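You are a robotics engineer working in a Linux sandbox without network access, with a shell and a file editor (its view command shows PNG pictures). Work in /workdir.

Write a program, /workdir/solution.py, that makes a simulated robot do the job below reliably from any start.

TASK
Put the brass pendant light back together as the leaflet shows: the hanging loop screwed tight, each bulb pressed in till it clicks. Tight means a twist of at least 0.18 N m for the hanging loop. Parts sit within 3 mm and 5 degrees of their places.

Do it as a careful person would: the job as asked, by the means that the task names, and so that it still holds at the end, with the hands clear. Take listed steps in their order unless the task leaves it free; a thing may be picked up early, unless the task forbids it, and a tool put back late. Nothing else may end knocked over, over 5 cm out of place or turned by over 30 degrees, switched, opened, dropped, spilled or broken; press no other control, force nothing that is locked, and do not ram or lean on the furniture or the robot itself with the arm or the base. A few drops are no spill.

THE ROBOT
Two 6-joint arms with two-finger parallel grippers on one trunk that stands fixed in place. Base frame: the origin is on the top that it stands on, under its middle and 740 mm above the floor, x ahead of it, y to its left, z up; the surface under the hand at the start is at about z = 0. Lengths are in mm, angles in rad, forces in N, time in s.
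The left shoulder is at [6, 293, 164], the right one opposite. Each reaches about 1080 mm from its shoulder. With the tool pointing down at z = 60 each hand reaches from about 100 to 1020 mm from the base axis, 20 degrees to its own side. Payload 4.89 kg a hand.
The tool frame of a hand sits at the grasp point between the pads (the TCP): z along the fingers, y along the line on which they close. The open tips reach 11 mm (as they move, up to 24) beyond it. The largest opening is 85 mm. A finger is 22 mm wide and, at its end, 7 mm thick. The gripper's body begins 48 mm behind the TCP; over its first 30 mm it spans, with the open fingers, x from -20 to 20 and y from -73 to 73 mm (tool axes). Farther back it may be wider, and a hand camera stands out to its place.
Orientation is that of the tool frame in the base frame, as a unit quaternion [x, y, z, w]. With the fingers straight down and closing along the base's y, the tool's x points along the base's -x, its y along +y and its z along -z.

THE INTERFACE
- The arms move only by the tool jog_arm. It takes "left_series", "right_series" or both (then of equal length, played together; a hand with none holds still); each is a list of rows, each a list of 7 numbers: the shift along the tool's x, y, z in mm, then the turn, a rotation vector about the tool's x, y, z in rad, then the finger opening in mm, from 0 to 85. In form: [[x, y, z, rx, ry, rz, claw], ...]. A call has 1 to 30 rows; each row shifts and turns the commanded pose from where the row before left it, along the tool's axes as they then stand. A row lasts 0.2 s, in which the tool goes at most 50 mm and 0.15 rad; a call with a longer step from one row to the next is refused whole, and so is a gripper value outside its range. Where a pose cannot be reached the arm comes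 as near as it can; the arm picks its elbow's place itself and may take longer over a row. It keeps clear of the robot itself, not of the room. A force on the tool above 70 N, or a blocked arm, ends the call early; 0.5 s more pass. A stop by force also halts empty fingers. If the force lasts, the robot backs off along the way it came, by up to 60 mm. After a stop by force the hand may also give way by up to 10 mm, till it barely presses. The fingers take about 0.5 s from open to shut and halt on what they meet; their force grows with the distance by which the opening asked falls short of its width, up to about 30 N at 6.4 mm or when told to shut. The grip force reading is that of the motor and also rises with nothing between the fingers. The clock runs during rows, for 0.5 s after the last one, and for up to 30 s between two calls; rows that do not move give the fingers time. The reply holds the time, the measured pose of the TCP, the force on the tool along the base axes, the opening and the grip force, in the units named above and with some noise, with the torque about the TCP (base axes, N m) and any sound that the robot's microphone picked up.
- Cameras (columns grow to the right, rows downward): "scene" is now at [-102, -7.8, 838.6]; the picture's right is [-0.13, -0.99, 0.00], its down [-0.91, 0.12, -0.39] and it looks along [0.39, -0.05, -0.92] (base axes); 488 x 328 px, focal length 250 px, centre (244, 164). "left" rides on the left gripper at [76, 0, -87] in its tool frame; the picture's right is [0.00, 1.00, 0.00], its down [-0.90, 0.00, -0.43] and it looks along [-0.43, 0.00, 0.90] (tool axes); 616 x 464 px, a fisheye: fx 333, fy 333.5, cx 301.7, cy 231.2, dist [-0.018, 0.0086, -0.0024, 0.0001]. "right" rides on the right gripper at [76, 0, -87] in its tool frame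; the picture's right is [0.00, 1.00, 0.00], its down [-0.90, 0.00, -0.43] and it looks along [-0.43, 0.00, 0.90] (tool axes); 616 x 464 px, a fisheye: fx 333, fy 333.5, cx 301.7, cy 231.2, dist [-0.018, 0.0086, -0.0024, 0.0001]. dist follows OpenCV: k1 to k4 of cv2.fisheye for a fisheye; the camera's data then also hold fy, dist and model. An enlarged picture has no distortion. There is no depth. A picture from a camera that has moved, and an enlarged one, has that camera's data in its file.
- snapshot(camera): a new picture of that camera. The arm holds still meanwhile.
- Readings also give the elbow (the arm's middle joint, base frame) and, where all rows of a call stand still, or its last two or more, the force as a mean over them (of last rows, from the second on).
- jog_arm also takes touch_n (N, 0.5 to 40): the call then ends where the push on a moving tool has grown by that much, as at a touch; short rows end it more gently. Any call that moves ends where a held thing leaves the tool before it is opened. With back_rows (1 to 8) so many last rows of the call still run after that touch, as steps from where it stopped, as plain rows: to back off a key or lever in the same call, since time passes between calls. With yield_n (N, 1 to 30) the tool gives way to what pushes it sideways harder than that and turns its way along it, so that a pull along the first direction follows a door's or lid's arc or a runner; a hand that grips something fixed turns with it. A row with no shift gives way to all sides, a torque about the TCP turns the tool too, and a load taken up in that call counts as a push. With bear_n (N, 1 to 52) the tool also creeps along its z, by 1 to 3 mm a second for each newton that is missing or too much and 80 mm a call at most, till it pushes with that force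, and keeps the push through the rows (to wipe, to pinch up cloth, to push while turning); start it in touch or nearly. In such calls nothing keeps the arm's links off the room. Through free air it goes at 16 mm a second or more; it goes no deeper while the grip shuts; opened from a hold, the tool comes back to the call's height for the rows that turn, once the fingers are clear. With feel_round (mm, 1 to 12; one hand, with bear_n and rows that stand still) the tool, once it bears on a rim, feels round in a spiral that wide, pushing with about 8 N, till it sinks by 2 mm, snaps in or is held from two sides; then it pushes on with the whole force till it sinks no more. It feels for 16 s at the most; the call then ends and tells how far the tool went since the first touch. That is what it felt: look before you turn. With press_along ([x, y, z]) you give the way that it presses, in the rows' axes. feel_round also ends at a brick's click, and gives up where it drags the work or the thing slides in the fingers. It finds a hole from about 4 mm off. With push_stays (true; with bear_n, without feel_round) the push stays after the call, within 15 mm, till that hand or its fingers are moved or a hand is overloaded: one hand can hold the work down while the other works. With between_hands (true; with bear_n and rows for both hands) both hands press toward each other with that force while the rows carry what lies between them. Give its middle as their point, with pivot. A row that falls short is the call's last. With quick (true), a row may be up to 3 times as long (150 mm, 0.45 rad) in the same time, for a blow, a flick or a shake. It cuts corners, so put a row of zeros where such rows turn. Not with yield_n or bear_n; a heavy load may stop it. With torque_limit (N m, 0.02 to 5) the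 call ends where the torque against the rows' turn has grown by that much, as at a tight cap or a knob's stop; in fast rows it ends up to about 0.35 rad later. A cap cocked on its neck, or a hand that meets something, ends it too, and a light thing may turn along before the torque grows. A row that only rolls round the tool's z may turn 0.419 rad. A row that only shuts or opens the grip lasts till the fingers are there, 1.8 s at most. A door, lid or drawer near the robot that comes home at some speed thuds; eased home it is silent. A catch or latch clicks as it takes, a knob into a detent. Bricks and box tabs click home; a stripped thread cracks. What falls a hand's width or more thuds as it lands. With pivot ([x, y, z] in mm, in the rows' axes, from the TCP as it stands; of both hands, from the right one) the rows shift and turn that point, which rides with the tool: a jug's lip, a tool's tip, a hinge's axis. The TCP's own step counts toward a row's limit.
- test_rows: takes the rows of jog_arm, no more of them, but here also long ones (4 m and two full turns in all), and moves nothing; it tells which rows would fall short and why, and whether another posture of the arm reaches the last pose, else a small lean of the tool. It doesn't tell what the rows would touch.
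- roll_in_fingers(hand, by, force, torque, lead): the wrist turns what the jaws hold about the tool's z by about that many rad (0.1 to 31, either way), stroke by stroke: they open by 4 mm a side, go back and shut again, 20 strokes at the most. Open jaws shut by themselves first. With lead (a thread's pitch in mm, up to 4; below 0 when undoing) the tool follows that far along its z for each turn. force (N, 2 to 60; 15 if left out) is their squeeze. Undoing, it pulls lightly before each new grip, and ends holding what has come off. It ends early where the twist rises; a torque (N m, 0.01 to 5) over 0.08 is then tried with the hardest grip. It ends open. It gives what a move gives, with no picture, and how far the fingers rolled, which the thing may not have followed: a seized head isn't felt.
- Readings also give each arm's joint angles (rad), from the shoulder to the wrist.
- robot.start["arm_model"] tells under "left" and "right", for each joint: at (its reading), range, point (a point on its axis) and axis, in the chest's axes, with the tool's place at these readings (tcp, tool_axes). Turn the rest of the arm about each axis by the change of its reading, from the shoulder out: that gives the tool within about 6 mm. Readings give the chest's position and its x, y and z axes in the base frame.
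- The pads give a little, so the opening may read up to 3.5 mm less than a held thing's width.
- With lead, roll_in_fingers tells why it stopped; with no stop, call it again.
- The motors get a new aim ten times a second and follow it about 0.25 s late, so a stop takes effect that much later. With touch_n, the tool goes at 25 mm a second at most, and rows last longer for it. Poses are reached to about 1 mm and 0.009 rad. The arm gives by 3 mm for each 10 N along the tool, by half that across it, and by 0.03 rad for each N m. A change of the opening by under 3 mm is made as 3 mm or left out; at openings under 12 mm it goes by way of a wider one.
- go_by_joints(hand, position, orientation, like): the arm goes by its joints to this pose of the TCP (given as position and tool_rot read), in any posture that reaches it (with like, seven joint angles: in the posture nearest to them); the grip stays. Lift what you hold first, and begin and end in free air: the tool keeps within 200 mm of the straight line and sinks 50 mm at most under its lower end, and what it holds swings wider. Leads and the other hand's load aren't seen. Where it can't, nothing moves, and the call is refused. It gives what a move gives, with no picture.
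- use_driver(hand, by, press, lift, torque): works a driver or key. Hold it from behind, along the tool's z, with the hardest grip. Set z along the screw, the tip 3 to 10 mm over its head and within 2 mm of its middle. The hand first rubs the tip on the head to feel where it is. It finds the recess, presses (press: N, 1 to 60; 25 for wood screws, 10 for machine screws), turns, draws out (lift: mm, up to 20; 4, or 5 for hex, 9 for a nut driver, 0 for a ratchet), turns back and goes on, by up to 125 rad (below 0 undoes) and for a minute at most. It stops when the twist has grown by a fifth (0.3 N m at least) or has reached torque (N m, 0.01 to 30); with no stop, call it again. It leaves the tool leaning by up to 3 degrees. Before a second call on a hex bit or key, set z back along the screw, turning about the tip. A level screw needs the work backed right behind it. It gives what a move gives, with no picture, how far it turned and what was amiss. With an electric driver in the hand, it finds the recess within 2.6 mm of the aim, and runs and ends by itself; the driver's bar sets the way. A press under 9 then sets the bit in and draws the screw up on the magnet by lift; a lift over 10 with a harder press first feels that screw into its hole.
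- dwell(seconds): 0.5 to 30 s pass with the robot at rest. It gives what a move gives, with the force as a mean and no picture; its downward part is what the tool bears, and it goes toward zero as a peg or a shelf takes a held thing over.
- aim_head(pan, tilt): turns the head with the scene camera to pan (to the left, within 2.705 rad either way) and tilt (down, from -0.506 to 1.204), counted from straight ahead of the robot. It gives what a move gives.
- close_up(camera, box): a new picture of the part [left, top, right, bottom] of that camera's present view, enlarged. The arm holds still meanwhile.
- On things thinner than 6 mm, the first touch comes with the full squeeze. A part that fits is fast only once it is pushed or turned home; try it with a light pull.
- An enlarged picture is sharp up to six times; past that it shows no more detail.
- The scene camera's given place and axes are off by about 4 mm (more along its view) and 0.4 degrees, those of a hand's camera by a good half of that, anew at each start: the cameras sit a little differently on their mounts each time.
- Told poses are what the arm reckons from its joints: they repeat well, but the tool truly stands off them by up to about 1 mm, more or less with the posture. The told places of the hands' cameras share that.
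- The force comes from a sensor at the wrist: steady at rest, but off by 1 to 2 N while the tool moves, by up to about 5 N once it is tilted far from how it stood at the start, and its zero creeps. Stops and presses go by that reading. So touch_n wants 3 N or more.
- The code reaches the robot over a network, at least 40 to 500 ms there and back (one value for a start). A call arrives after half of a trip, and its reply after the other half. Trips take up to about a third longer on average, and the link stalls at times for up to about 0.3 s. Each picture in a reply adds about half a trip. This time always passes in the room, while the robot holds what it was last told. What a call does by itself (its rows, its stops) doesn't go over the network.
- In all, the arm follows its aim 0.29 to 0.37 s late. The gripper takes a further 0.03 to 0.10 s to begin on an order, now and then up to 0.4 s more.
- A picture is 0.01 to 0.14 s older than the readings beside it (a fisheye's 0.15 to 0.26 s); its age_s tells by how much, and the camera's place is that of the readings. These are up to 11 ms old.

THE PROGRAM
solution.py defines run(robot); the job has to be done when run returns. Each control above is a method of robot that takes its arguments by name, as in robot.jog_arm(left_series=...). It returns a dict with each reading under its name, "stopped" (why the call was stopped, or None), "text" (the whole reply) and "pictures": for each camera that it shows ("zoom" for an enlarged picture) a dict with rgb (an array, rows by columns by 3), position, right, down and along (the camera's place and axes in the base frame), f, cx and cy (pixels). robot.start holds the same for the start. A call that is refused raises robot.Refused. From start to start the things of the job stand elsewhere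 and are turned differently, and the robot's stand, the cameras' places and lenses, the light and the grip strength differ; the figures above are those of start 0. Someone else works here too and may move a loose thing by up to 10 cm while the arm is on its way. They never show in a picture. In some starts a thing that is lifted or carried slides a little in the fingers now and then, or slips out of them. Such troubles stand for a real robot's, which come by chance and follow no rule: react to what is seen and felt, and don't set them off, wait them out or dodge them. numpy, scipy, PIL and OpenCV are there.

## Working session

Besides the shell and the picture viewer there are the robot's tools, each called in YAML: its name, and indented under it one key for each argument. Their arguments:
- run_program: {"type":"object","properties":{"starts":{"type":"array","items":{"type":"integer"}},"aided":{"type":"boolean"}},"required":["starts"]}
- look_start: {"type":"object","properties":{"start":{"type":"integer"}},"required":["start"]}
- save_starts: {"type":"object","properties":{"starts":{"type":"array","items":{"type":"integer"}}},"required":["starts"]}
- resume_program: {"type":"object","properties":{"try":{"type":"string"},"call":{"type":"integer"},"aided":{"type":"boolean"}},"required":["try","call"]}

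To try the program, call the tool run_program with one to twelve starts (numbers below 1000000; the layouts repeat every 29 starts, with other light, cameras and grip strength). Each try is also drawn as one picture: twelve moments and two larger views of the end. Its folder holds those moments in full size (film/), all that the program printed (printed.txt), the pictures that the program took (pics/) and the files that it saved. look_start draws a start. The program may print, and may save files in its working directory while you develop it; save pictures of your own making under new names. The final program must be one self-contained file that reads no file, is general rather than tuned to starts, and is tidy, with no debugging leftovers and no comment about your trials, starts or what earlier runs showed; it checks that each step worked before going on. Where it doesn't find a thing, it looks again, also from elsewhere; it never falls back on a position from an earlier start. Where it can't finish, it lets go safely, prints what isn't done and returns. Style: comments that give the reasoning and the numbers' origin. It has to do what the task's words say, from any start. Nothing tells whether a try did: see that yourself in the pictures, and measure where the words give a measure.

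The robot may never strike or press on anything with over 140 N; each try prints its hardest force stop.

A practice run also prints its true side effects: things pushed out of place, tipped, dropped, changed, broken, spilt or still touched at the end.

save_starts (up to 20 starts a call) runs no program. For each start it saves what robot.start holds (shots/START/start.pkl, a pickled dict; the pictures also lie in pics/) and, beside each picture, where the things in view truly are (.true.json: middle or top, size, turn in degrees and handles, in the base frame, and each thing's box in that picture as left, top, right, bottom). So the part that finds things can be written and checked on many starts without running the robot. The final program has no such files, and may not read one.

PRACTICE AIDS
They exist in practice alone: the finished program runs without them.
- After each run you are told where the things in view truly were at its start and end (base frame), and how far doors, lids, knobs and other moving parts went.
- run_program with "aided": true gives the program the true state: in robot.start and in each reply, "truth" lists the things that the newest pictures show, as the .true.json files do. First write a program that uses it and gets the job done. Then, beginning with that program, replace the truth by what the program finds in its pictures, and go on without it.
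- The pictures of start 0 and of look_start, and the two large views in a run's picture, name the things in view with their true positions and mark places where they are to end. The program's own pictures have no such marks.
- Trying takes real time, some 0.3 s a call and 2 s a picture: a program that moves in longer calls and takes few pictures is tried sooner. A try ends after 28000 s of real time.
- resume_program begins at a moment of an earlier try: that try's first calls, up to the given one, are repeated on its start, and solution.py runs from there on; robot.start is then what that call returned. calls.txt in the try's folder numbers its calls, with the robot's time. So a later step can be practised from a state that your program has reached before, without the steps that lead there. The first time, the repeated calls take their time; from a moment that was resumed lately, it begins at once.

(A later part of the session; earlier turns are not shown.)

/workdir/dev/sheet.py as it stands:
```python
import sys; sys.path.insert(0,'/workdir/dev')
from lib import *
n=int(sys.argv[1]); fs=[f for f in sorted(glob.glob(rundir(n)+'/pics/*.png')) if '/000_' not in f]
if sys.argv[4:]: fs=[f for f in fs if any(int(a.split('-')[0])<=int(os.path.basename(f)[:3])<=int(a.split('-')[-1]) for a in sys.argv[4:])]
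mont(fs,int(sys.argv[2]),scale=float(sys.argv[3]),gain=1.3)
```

resume_program:
  try: "015_start11"
  call: 191
  aided: true

```text
start 11: the program ran to its end; ended at 635 s after 100 calls; force stops 0; side effects: none; picture: runs/016_start11/film.png
truly, at the start (base frame, mm): amber glass dish middle [304.0, 42.0, 7.0], turned -57.0 degrees; candle sleeve middle [454.0, -273.0, 22.0], turned 76.0 degrees; frosted glass shade middle [529.0, -290.0, 50.0], turned 14.0 degrees; amber glass dish middle [167.0, 53.0, 7.0], turned -117.0 degrees; candle sleeve middle [338.0, 248.0, 22.0], turned -133.0 degrees; frosted glass shade middle [336.0, -256.0, 50.0], turned -21.0 degrees; amber glass dish middle [182.0, 233.0, 7.0], turned 157.0 degrees; candle sleeve middle [288.0, 149.0, 22.0], turned -129.0 degrees; frosted glass shade middle [468.0, -426.0, 50.0], turned 144.0 degrees; blue glass column middle [404.0, 74.0, 35.0], turned 150.0 degrees; brass collar middle [420.0, 144.0, 10.0], turned -44.0 degrees; candle bulb middle [449.0, -335.0, 10.0], turned 51.0 degrees; candle bulb middle [221.0, -184.0, 10.0], turned 49.0 degrees; candle bulb middle [351.0, -365.0, 10.0], turned -5.0 degrees; hanging loop middle [150.0, -179.0, 9.0], turned -78.0 degrees; leaflet middle [599.0, 170.0, 133.0], turned -90.0 degrees
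truly, at the end (base frame, mm): amber glass dish middle [405.0, -130.0, 73.0], turned -148.0 degrees; candle sleeve middle [454.0, -273.0, 22.0], turned 76.0 degrees; frosted glass shade middle [529.0, -290.0, 50.0], turned 14.0 degrees; amber glass dish middle [248.0, -40.0, 73.0], turned 131.0 degrees; candle sleeve middle [247.0, -39.0, 93.0], turned 111.0 degrees; frosted glass shade middle [405.0, -131.0, 121.0], turned -21.0 degrees; amber glass dish middle [182.0, 233.0, 7.0], turned 157.0 degrees; candle sleeve middle [405.0, -130.0, 93.0], turned 139.0 degrees; frosted glass shade middle [468.0, -426.0, 50.0], turned 144.0 degrees; blue glass column middle [300.0, -131.0, 97.0], turned 60.0 degrees; brass collar middle [300.0, -131.0, 142.0], turned -135.0 degrees; candle bulb middle [449.0, -335.0, 10.0], turned 51.0 degrees; candle bulb middle [221.0, -184.0, 10.0], turned 49.0 degrees; candle bulb middle [405.0, -130.0, 131.0], turned 15.0 degrees; hanging loop middle [300.0, -130.0, 176.0], turned 155.0 degrees; leaflet middle [599.0, 170.0, 133.0], turned -90.0 degrees
-0.0 -> [ 0.03  0.   47.41] 0.007 0.41
t=603.9 left down pos [247.6 -39.1 118.4] err [0. 0. 0.] [0. 0. 0.] F [-0.3  0.8  1.5] M [-0.15 -0.06  0.  ] w 24.1 g 27.1 stop stopped in row 3  []
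   bottom [ -0.33  -0.01 -45.49]
t=605.4 left hold pos [247.6 -39.1 118.3] err [ 0.   0.  -0.1] [0. 0. 0.] F [-0.4  0.4  0.5] M [-0.08 -0.06  0.  ] w 39.9 g 0.0 stop None []
t=606.7 left line pos [247.3 -38.4 218.6] err [-0.3  0.7  0.2] [-1.08  1.69  0.01] F [-0.6  0.7 -0.1] M [-0.13 -0.09  0.01] w 39.9 g 0.0 stop None []
t=610.7 left go(2) pos [449.6 499.8 400.6] err [-0.2 -0.1  0.3] [ 1.7 -1.7 -1.7] F [-0.3  0.1  0.2] M [-0.03 -0.07 -0.01] w 39.9 g 0.1 stop None []
t=613.4 right go(2) pos [ 335.4 -257.   177.3] err [-0.3  -0.5  -0.59] [-3.4 -5.1 -5.1] F [-0.4 -0.9  0.1] M [ 0.14 -0.08  0.01] w 85.1 g 0.1 stop None []
t=615.0 right line pos [ 335.5 -256.5   93.5] err [-0.5  -0.5   0.02] [-1.4 -1.1 -5.1] F [-0.7 -0.7  0.3] M [ 0.1  -0.1   0.01] w 70.3 g 0.1 stop None []
t=616.7 right line pos [ 336.3 -256.2   67.6] err [ 0.3  -0.2  -0.88] [-1.4  0.9 -5.1] F [-1.4 -1.2  0.6] M [ 0.16 -0.21  0.02] w 70.3 g 0.0 stop None []
t=618.2 right hold pos [ 336.3 -256.2   67.7] err [ 0.3  -0.2  -0.78] [-3.4 -1.1 -5.1] F [-1.  -0.8  0.4] M [ 0.12 -0.15  0.02] w 57.1 g 26.9 stop None []
t=619.5 right line pos [ 335.7 -256.5  138.2] err [-0.3  -0.5  -0.28] [-3.4  0.9 -5.1] F [-1.  -0.4 -1. ] M [ 0.07 -0.14  0.  ] w 57.1 g 26.4 stop None []
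   held [ 0.    0.   68.48] -0.0 -> [-0.39  0.   67.96] 0.006 0.43
t=622.1 right go(2) pos [ 480.1 -130.6  239.5] err [-0.25  0.1   0.01] [-3.4 -1.7 -5.1] F [-0.5 -1.  -0.7] M [ 0.15 -0.09  0.01] w 57.1 g 27.4 stop None []
t=623.8 right go(2) pos [ 404.3 -131.4  239.3] err [-0.15 -0.3  -0.09] [-3.4 -1.7 -5.1] F [-0.5  0.  -0.9] M [ 0.01 -0.08  0.01] w 57.1 g 27.5 stop None []
   held [ 0.    0.   68.48] -0.0 -> [-0.33  0.   67.86] 0.005 0.38
t=629.5 right down pos [ 404.5 -130.6  138.5] err [0. 0. 0.] [0. 0. 0.] F [-1.1 -1.2  1.1] M [ 0.22 -0.23  0.01] w 57.1 g 26.6 stop stopped in row 22 []
   bottom [  0.04   0.47 -45.98]
t=631.0 right hold pos [ 404.5 -130.6  138.4] err [ 0.   0.  -0.1] [0. 0. 0.] F [-1.5 -1.4  0.5] M [ 0.21 -0.22  0.01] w 75.6 g 0.1 stop None []
t=632.7 right line pos [ 404.3 -130.8  248.7] err [-0.2 -0.2  0.2] [0. 0. 0.] F [-0.8  0.  -0.2] M [ 0.01 -0.13  0.01] w 75.6 g 0.0 stop None []
t=634.5 right line pos [ 480.8 -130.9  248.6] err [ 0.3 -0.3  0.1] [0. 0. 0.] F [-1.1 -1.   0.3] M [ 0.14 -0.16  0.  ] w 75.6 g 0.1 stop None []
```

```bash
cd /workdir/dev; grep -E "offset|feel|bottom|down|held" ../runs/016_start11/printed.txt | sed -E 's/err \[[^]]*\] \[[^]]*\]//; s/M \[[^]]*\]//; s/pos \[[^]]*\]//' | cut -c1-230 | head -62; python3 sheet.py 16 7 .45
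```

```text
   held [ 0.    0.   20.97] -0.0 -> [-0.24  0.   20.33] -0.002 0.59
offset [0. 0. 0.]
   bottom [-0.26 -0.18  3.73]
t=505.6 left down   F [1.1 3.9 0.7]  w 58.4 g 27.0 stop None []
   bottom [  0.25   0.48 -16.47]
offset [1. 0. 0.]
   bottom [1.24 0.32 3.43]
t=511.0 left down   F [-0.1  3.5  0.1]  w 58.4 g 26.7 stop None []
   bottom [  0.31   0.56 -16.27]
offset [ 0. -1.  0.]
   bottom [-0.46 -1.18  4.23]
t=516.5 left down   F [0.6 3.1 0.4]  w 58.4 g 26.5 stop None []
   bottom [  0.15   0.28 -16.47]
offset [1.6 0.  0. ]
   bottom [ 1.84 -0.28  4.33]
t=521.9 left down   F [-3.5  0.6  0.1]  w 58.4 g 26.0 stop None []
   bottom [  0.54   0.21 -16.27]
offset [0.  1.6 0. ]
   bottom [-0.16  1.62  4.13]
t=527.4 left down   F [-1.4 -3.1  0.5]  w 58.4 g 26.1 stop None []
   bottom [ -0.09   0.81 -15.57]
offset [-2.3  0.   0. ]
   bottom [-2.36 -0.18  4.33]
t=532.9 left down   F [5.5 1.6 1.4]  w 58.4 g 26.5 stop None []
   bottom [ -0.54   0.46 -15.47]
feel [3. 0. 0.]
   bottom [2.84 0.12 2.33]
t=542.0 left feel   F [-0.6  0.4  1.1]  w 58.1 g 26.0 stop stopped in row 3  ['the left tool went since the first touch: [-1.0, 1.1, -49.2]']
   bottom [  0.22   0.25 -50.47]
   held [ 0.    0.   20.97] -0.0 -> [ 0.15  0.   20.01] -0.001 0.43
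t=543.6 left down   F [-0.7  0.5  1.2]  w 58.1 g 26.2 stop stopped in row 3  []
   bottom [  0.22   0.25 -50.47]
   held [ 0.    0.   47.91] -0.0 -> [-0.75  0.   47.39] -0.029 0.51
offset [0. 0. 0.]
   bottom [-0.38  0.11  3.99]
t=565.7 left down   F [-0.2  0.6  0.3]  w 24.1 g 26.7 stop None []
   bottom [  0.12   0.31 -16.41]
offset [1. 0. 0.]
   bottom [ 1.12 -0.29  4.39]
t=570.9 left down   F [-0.5  0.8 -0.6]  w 24.1 g 26.8 stop stopped in row 5  []
   bottom [ 0.82  0.01 -2.11]
offset [ 0. -1.  0.]
   bottom [ 0.46 -0.86  3.69]
t=576.0 left down   F [-0.9  1.1  0. ]  w 24.1 g 26.7 stop stopped in row 5  []
   bottom [ 0.56 -1.16 -2.11]
offset [1.6 0.  0. ]
   bottom [1.42 0.31 4.39]
t=581.3 left down   F [-3.8  1.2  1.4]  w 24.1 g 26.9 stop None []
   bottom [  0.64   0.36 -16.11]
offset [0.  1.6 0. ]
   bottom [-0.28  1.55  4.89]
t=586.7 left down   F [-0.7 -3.   0.8]  w 24.1 g 26.6 stop None []
   bottom [  0.41   0.7  -15.21]
offset [-2.3  0.   0. ]
   bottom [-2.83  0.27  4.99]
t=592.0 left down   F [-0.6  0.7  0.1]  w 24.1 g 27.1 stop stopped in row 4  []
   bottom [-2.73 -0.53 -1.11]
feel [3. 0. 0.]
   bottom [2.97 0.47 2.59]
t=602.3 left feel   F [-0.3  0.4  1.2]  w 24.1 g 26.5 stop stopped in row 3  ['the left tool went since the first touch: [-3.0, 0.4, -45.1]']
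   bottom [ -0.43  -0.01 -45.49]
   held [ 0.    0.   47.91] -0.0 -> [ 0.03  0.   47.41] 0.007 0.41
```

View /tmp/a.png

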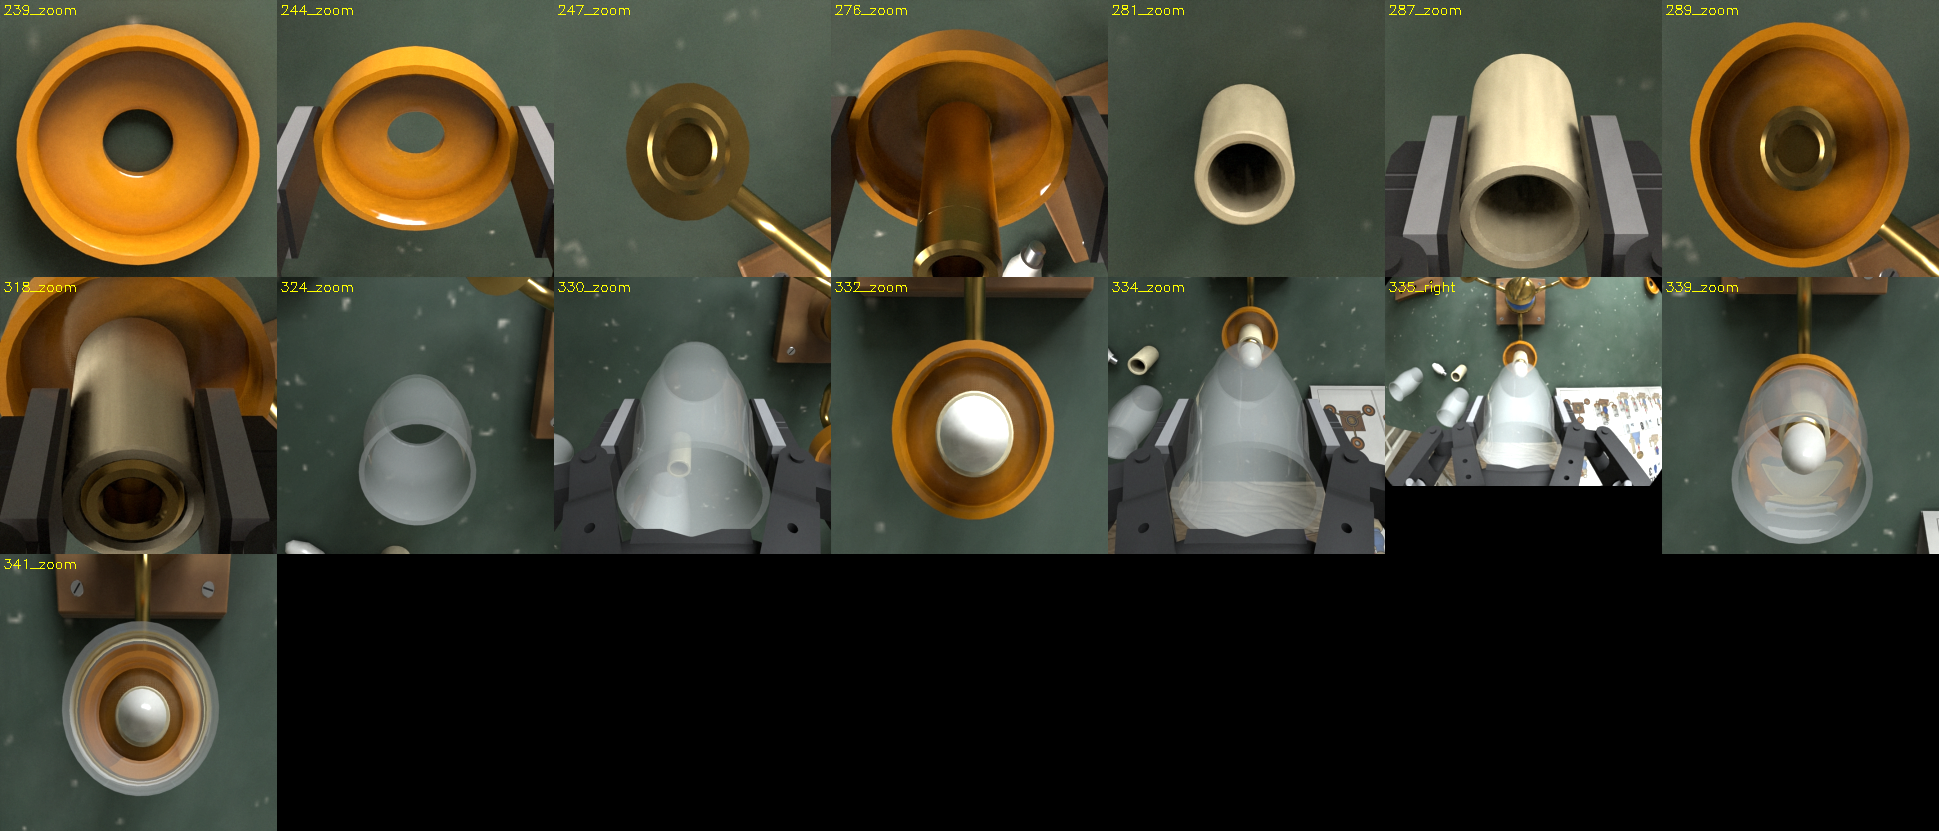

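```bash
cd /workdir; ls; wc -l src/*.py dev/*.py; cat dev/mk.sh; cat src/a_head.py src/b_shapes.py src/c_things.py
```

```text
__pycache__
dev
layouts.json
pics
runs
shots
solution.py
src
start0
   64 src/a_head.py
   64 src/b_shapes.py
  100 src/c_things.py
  296 src/d_kin.py
   90 src/e_arm.py
  185 src/f_camera.py
   35 src/g_fit.py
   38 src/h_plan.py
  119 dev/base0.py
   18 dev/e1.py
   17 dev/e2.py
   26 dev/e3.py
   27 dev/e4.py
   24 dev/e5.py
   46 dev/lib.py
   20 dev/mont.py
   16 dev/rect.py
   59 dev/refine.py
    5 dev/sheet.py
   22 dev/x1.py
   11 dev/x2.py
   12 dev/x3.py
   13 dev/x4.py
   13 dev/x5.py
   24 dev/x6.py
   83 dev/xc.py
 1427 total
#!/bin/bash
# mk.sh [dev files]: src + dev files -> solution.py
cd /workdir/dev; cat /workdir/src/[a-x]_*.py "$@" > /workdir/solution.py; python3 -m py_compile /workdir/solution.py; date
"""Put the brass pendant light back together, in the order of its leaflet:
column, collar and hanging loop on the centre rod, then dishes, sleeves, bulbs and shades on the arms.

Lengths are in mm, angles in rad, forces in N; places are in the robot's base frame.
"""
import copy
import itertools
import re

import cv2
import numpy as np
from scipy.ndimage import gaussian_filter1d, map_coordinates
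from scipy.optimize import least_squares
from scipy.spatial.transform import Rotation


class Trouble(Exception):
    """A step did not come out as it should; the caller looks again and tries anew."""


def vec(*values):
    return np.array(values, float)


UP = vec(0, 0, 1)


def norm(v):
    return np.linalg.norm(v, axis=-1)


def unit(v):
    return v / np.maximum(norm(v), 1e-9)[..., None]


def turn(rotation_vector):
    return Rotation.from_rotvec(rotation_vector).as_matrix()


def turn_between(first, second):
    """The rotation vector, in the axes of `first`, that leads to `second`."""
    return Rotation.from_matrix(first.T @ second).as_rotvec()


def heading(angle):
    return vec(np.cos(angle), np.sin(angle), 0)


def headings(angles):
    return np.stack([np.cos(angles), np.sin(angles), 0 * angles], -1)


def tool_axes(yaw, lean=0.0):
    """Fingers down, the camera on the side opposite to `yaw`; `lean` swings the fingers toward `yaw`."""
    return turn(yaw * UP) @ turn(vec(0, -lean, 0)) @ np.diag([-1.0, 1.0, -1.0])


def axes_about(axis):
    """Axes with z along `axis` and x as nearly downward as it can be (so y is level)."""
    down = -UP + axis * axis[2]
    x = unit(down) if norm(down) > 1e-6 else vec(1, 0, 0)
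    return np.stack([x, np.cross(axis, x), axis], 1)


# ----------------------------------------------------------------------------------------------
# Shapes
# ----------------------------------------------------------------------------------------------

class Solid:
    """A body that is round about its z axis, from the corners (height, radius) of its cut face."""

    CELL = 0.2

    def __init__(self, *corners):
        self.corners = np.array(corners, float)
        self.low = self.corners[:, 0].min()
        cells = np.round((self.corners[:, ::-1] - vec(0, self.low)) / self.CELL).astype(np.int32) + [0, 1]
        self.mask = np.zeros(cells.max(0)[::-1] + 2, np.uint8)
        cv2.fillPoly(self.mask, [cells], 1)
        # A little is taken off, so that a line of sight which grazes the surface stays free.
        self.mask = cv2.erode(self.mask, np.ones((3, 3), np.uint8))

    def holds(self, points):
        row = np.clip((points[..., 2] - self.low) / self.CELL + 1.5, 0, self.mask.shape[0] - 1).astype(int)
        column = np.clip(norm(points[..., :2]) / self.CELL + 0.5, 0, self.mask.shape[1] - 1).astype(int)
        return self.mask[row, column] > 0

    def edges(self, camera, spacing=1.5):
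        """Points and directions on the creases and on the outline as seen from `camera`, hidden ones too."""
        corners, bearing, away = self.corners, np.arctan2(camera[1], camera[0]), max(norm(camera[:2]), 1e-6)
        sides = np.roll(corners, -1, 0) - corners
        normals = unit(np.stack([-sides[:, 1], sides[:, 0]], 1))
        points, directions = [np.zeros((0, 3))], [np.zeros((0, 3))]
        for (height, radius), side, normal, before in zip(corners, sides, normals, np.roll(normals, 1, 0)):
            if radius > 0:
                angles = np.linspace(0, 2 * np.pi, int(2 * np.pi * radius / spacing), endpoint=False)
                facing = [n[0] * (camera[2] - height) + n[1] * (away * np.cos(angles) - radius) for n in (before, normal)]
                crease = normal @ before < 0.8
                angles = bearing + angles[(facing[0] * facing[1] < 0) | crease & (np.maximum(*facing) > 0)]
                points.append(radius * headings(angles) + height * UP)
                directions.append(headings(angles + np.pi / 2))
            if abs(normal[1]) > 1e-6 and max(radius, radius + side[1]) > 0:
                cosine = (normal[1] * radius + normal[0] * (height - camera[2])) / (normal[1] * away)
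                count = int(norm(side) / spacing + 0.5)
                for sign in (-1, 1) if abs(cosine) < 1 and count else ():
                    out = heading(bearing + sign * np.arccos(cosine))
                    run = side[0] * UP + side[1] * out
                    points.append(radius * out + height * UP + np.outer((np.arange(count) + 0.5) / count, run))
                    directions.append(np.tile(unit(run), (count, 1)))
        return np.vstack(points), np.vstack(directions)


class Ring:
    """The ring of the hanging loop, in the plane of y and z."""

    def __init__(self, height, radius, tube):
        self.middle, self.radius, self.tube = height * UP, radius, tube

    def holds(self, points):
        return np.hypot(norm((points - self.middle)[..., 1:]) - self.radius, points[..., 0]) < self.tube - 0.3

    def edges(self, camera, spacing=1.5):
        outward = headings(np.arange(0, 2 * np.pi, spacing / self.radius))[:, [2, 0, 1]]
        line, directions = self.middle + self.radius * outward, np.cross(vec(1, 0, 0), outward)
        aside = self.tube * unit(np.cross(directions, camera - line))
        return np.vstack([line + aside, line - aside]), np.vstack([directions, directions])


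# ----------------------------------------------------------------------------------------------
# The lamp and its parts. All sizes were measured in enlarged pictures of the things themselves.
# ----------------------------------------------------------------------------------------------

PLATE_HALF, PLATE_TOP = 50.0, 14.0      # the wooden plate that holds the lamp on the table
HUB_TOP = 62.0
ROD_RADIUS, ROD_TOP = 5.0, 160.0
ARM_REACH = 105.0                       # from the rod to each of the three sockets
SOCKET_RADIUS, SOCKET_TOP = 8.4, 116.0
FLANGE_RADIUS, FLANGE_TOP = 17.5, 66.0  # the disc under a socket that carries the dish
ARM_LINE = ((28, 47), (45, 52), (72, 25), (98, 24), (105, 45))  # a lamp arm: (from the rod, height)
RACK_OFFSET, RACK_HALF, RACK_TOP = vec(-70, -252, 0), vec(19, 78), 14.0
LEAFLET_HALF, LEAFLET_DEPTH, LEAFLET_TOP = 210.0, 193.0, 265.0


class Kind:
    """A kind of part. All are round about their axis, but for the ring of the hanging loop.

    wall, bore: the outside from the lower end up and the inside from there down, as (height, radius)
    grip:       the height at which the pads take it
    inset:      how far the fingertips reach past that point
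    seat:       the height of its lower end on the finished lamp
    """

    def __init__(self, name, count, wall, bore, grip, inset, seat, ring=None):
        self.name, self.count = name, count
        self.bodies = [Solid(*wall, *bore)] + ([ring] if ring else [])
        self.profile = np.array(wall, float)
        if ring:
            angles = np.linspace(-0.9, np.pi / 2, 7)
            self.profile = np.vstack([wall, (ring.radius + ring.tube) * headings(angles)[:, 1::-1] + (ring.middle[2], 0)])
        self.height, self.radius = self.profile[-1, 0], self.profile[:, 1].max()
        self.grip, self.width, self.inset, self.seat = grip, 2 * self.radius_at(grip), inset, seat

    def radius_at(self, height):
        return np.interp(height, *self.profile.T)


COLUMN = Kind("blue glass column", 1,
              [(0, 16), (5, 16), (9, 12.7), (15, 19), (23, 22), (33, 22), (43, 18.5), (52, 12.5), (70, 12.5)],
              [(70, 6.7), (68.8, 5.5), (1.2, 5.5), (0, 6.7)], grip=62, inset=8, seat=62)
COLLAR = Kind("brass collar", 1, [(0, 12.6), (5.3, 17.8), (14.7, 17.8), (20, 12.6)],
              [(20, 6.7), (18.8, 5.5), (1.2, 5.5), (0, 6.7)], grip=10, inset=7, seat=132)
LOOP = Kind("hanging loop", 1, [(0, 12), (1, 13), (14, 13), (18, 9.5)], [(18, 0), (12, 0), (12, 5), (0, 5)],
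            grip=9, inset=6, seat=152, ring=Ring(32, 12.5, 3))
DISH = Kind("amber glass dish", 3, [(0, 27.3), (2, 29.3), (14, 29.3)], [(14, 26.7), (4.5, 26.7), (4.5, 9), (0, 9)],
            grip=8, inset=6, seat=66)
SLEEVE = Kind("candle sleeve", 3, [(0, 12.2), (44.5, 12.2)], [(44.5, 8.9), (0, 8.9)], grip=34, inset=10, seat=70.5)
BULB = Kind("candle bulb", 3,
            [(0, 3.5), (9.5, 3.5), (9.51, 6.5), (13.5, 6.5), (20.5, 9.5), (33.5, 9.5), (45, 4.8), (47, 0.5)],
            [(47, 0), (0, 0)], grip=27, inset=8, seat=106.5)
SHADE = Kind("frosted glass shade", 3, [(0, 24.5), (8, 24.5), (40, 28.5), (57, 29), (90, 24.5), (100, 26)],
             [(100, 24), (90, 22.5), (57, 27), (40, 26.5), (8, 22.5), (0, 22.5)], grip=63, inset=14, seat=70.5)
LEAFLET_ORDER = (COLUMN, COLLAR, LOOP, DISH, SLEEVE, BULB, SHADE)


class Part:
    """One part: `origin` is the middle of its lower end, `axis` points from there to its upper end."""

    def __init__(self, kind, origin, axis=UP):
        self.kind, self.origin, self.axis = kind, np.array(origin, float), np.array(axis, float)

    @property
    def middle(self):
        return self.origin + self.axis * self.kind.height / 2

    @property
    def standing(self):
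        return abs(self.axis[2]) > 0.9

    def balls(self):
        """Balls (x, y, z, radius) that fill the part's outline: rings of them where it is wide."""
        frame, balls = axes_about(self.axis), []
        size = min(9.0, self.kind.height / 2)
        for height in np.linspace(size, self.kind.height - size, int(self.kind.height / 12) + 1):
            centre = self.origin + height * self.axis
            radius = self.kind.radius_at(np.linspace(height - 5, height + 5, 3)).max()
            if radius < 14:
                balls.append([*centre, radius])
            else:
                balls += [[*(centre + frame @ heading(a) * (radius - size)), size + 1]
                          for a in np.arange(0, 2 * np.pi, np.pi / 5)]
        return np.array(balls)


class Lamp:
    """The fixed body of the lamp, and the parts that are on it so far."""

    def __init__(self, centre, yaw):
        self.centre, self.yaw = vec(centre[0], centre[1], 0), yaw
        self.fitted = {}  # (kind, peg) -> Part

    def arm_direction(self, peg):
        return heading(self.yaw + peg * 2 * np.pi / 3)

    def peg(self, peg):
        """The foot point of the rod (peg None) or of socket 0, 1 or 2."""
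        return self.centre if peg is None else self.centre + ARM_REACH * self.arm_direction(peg)
```

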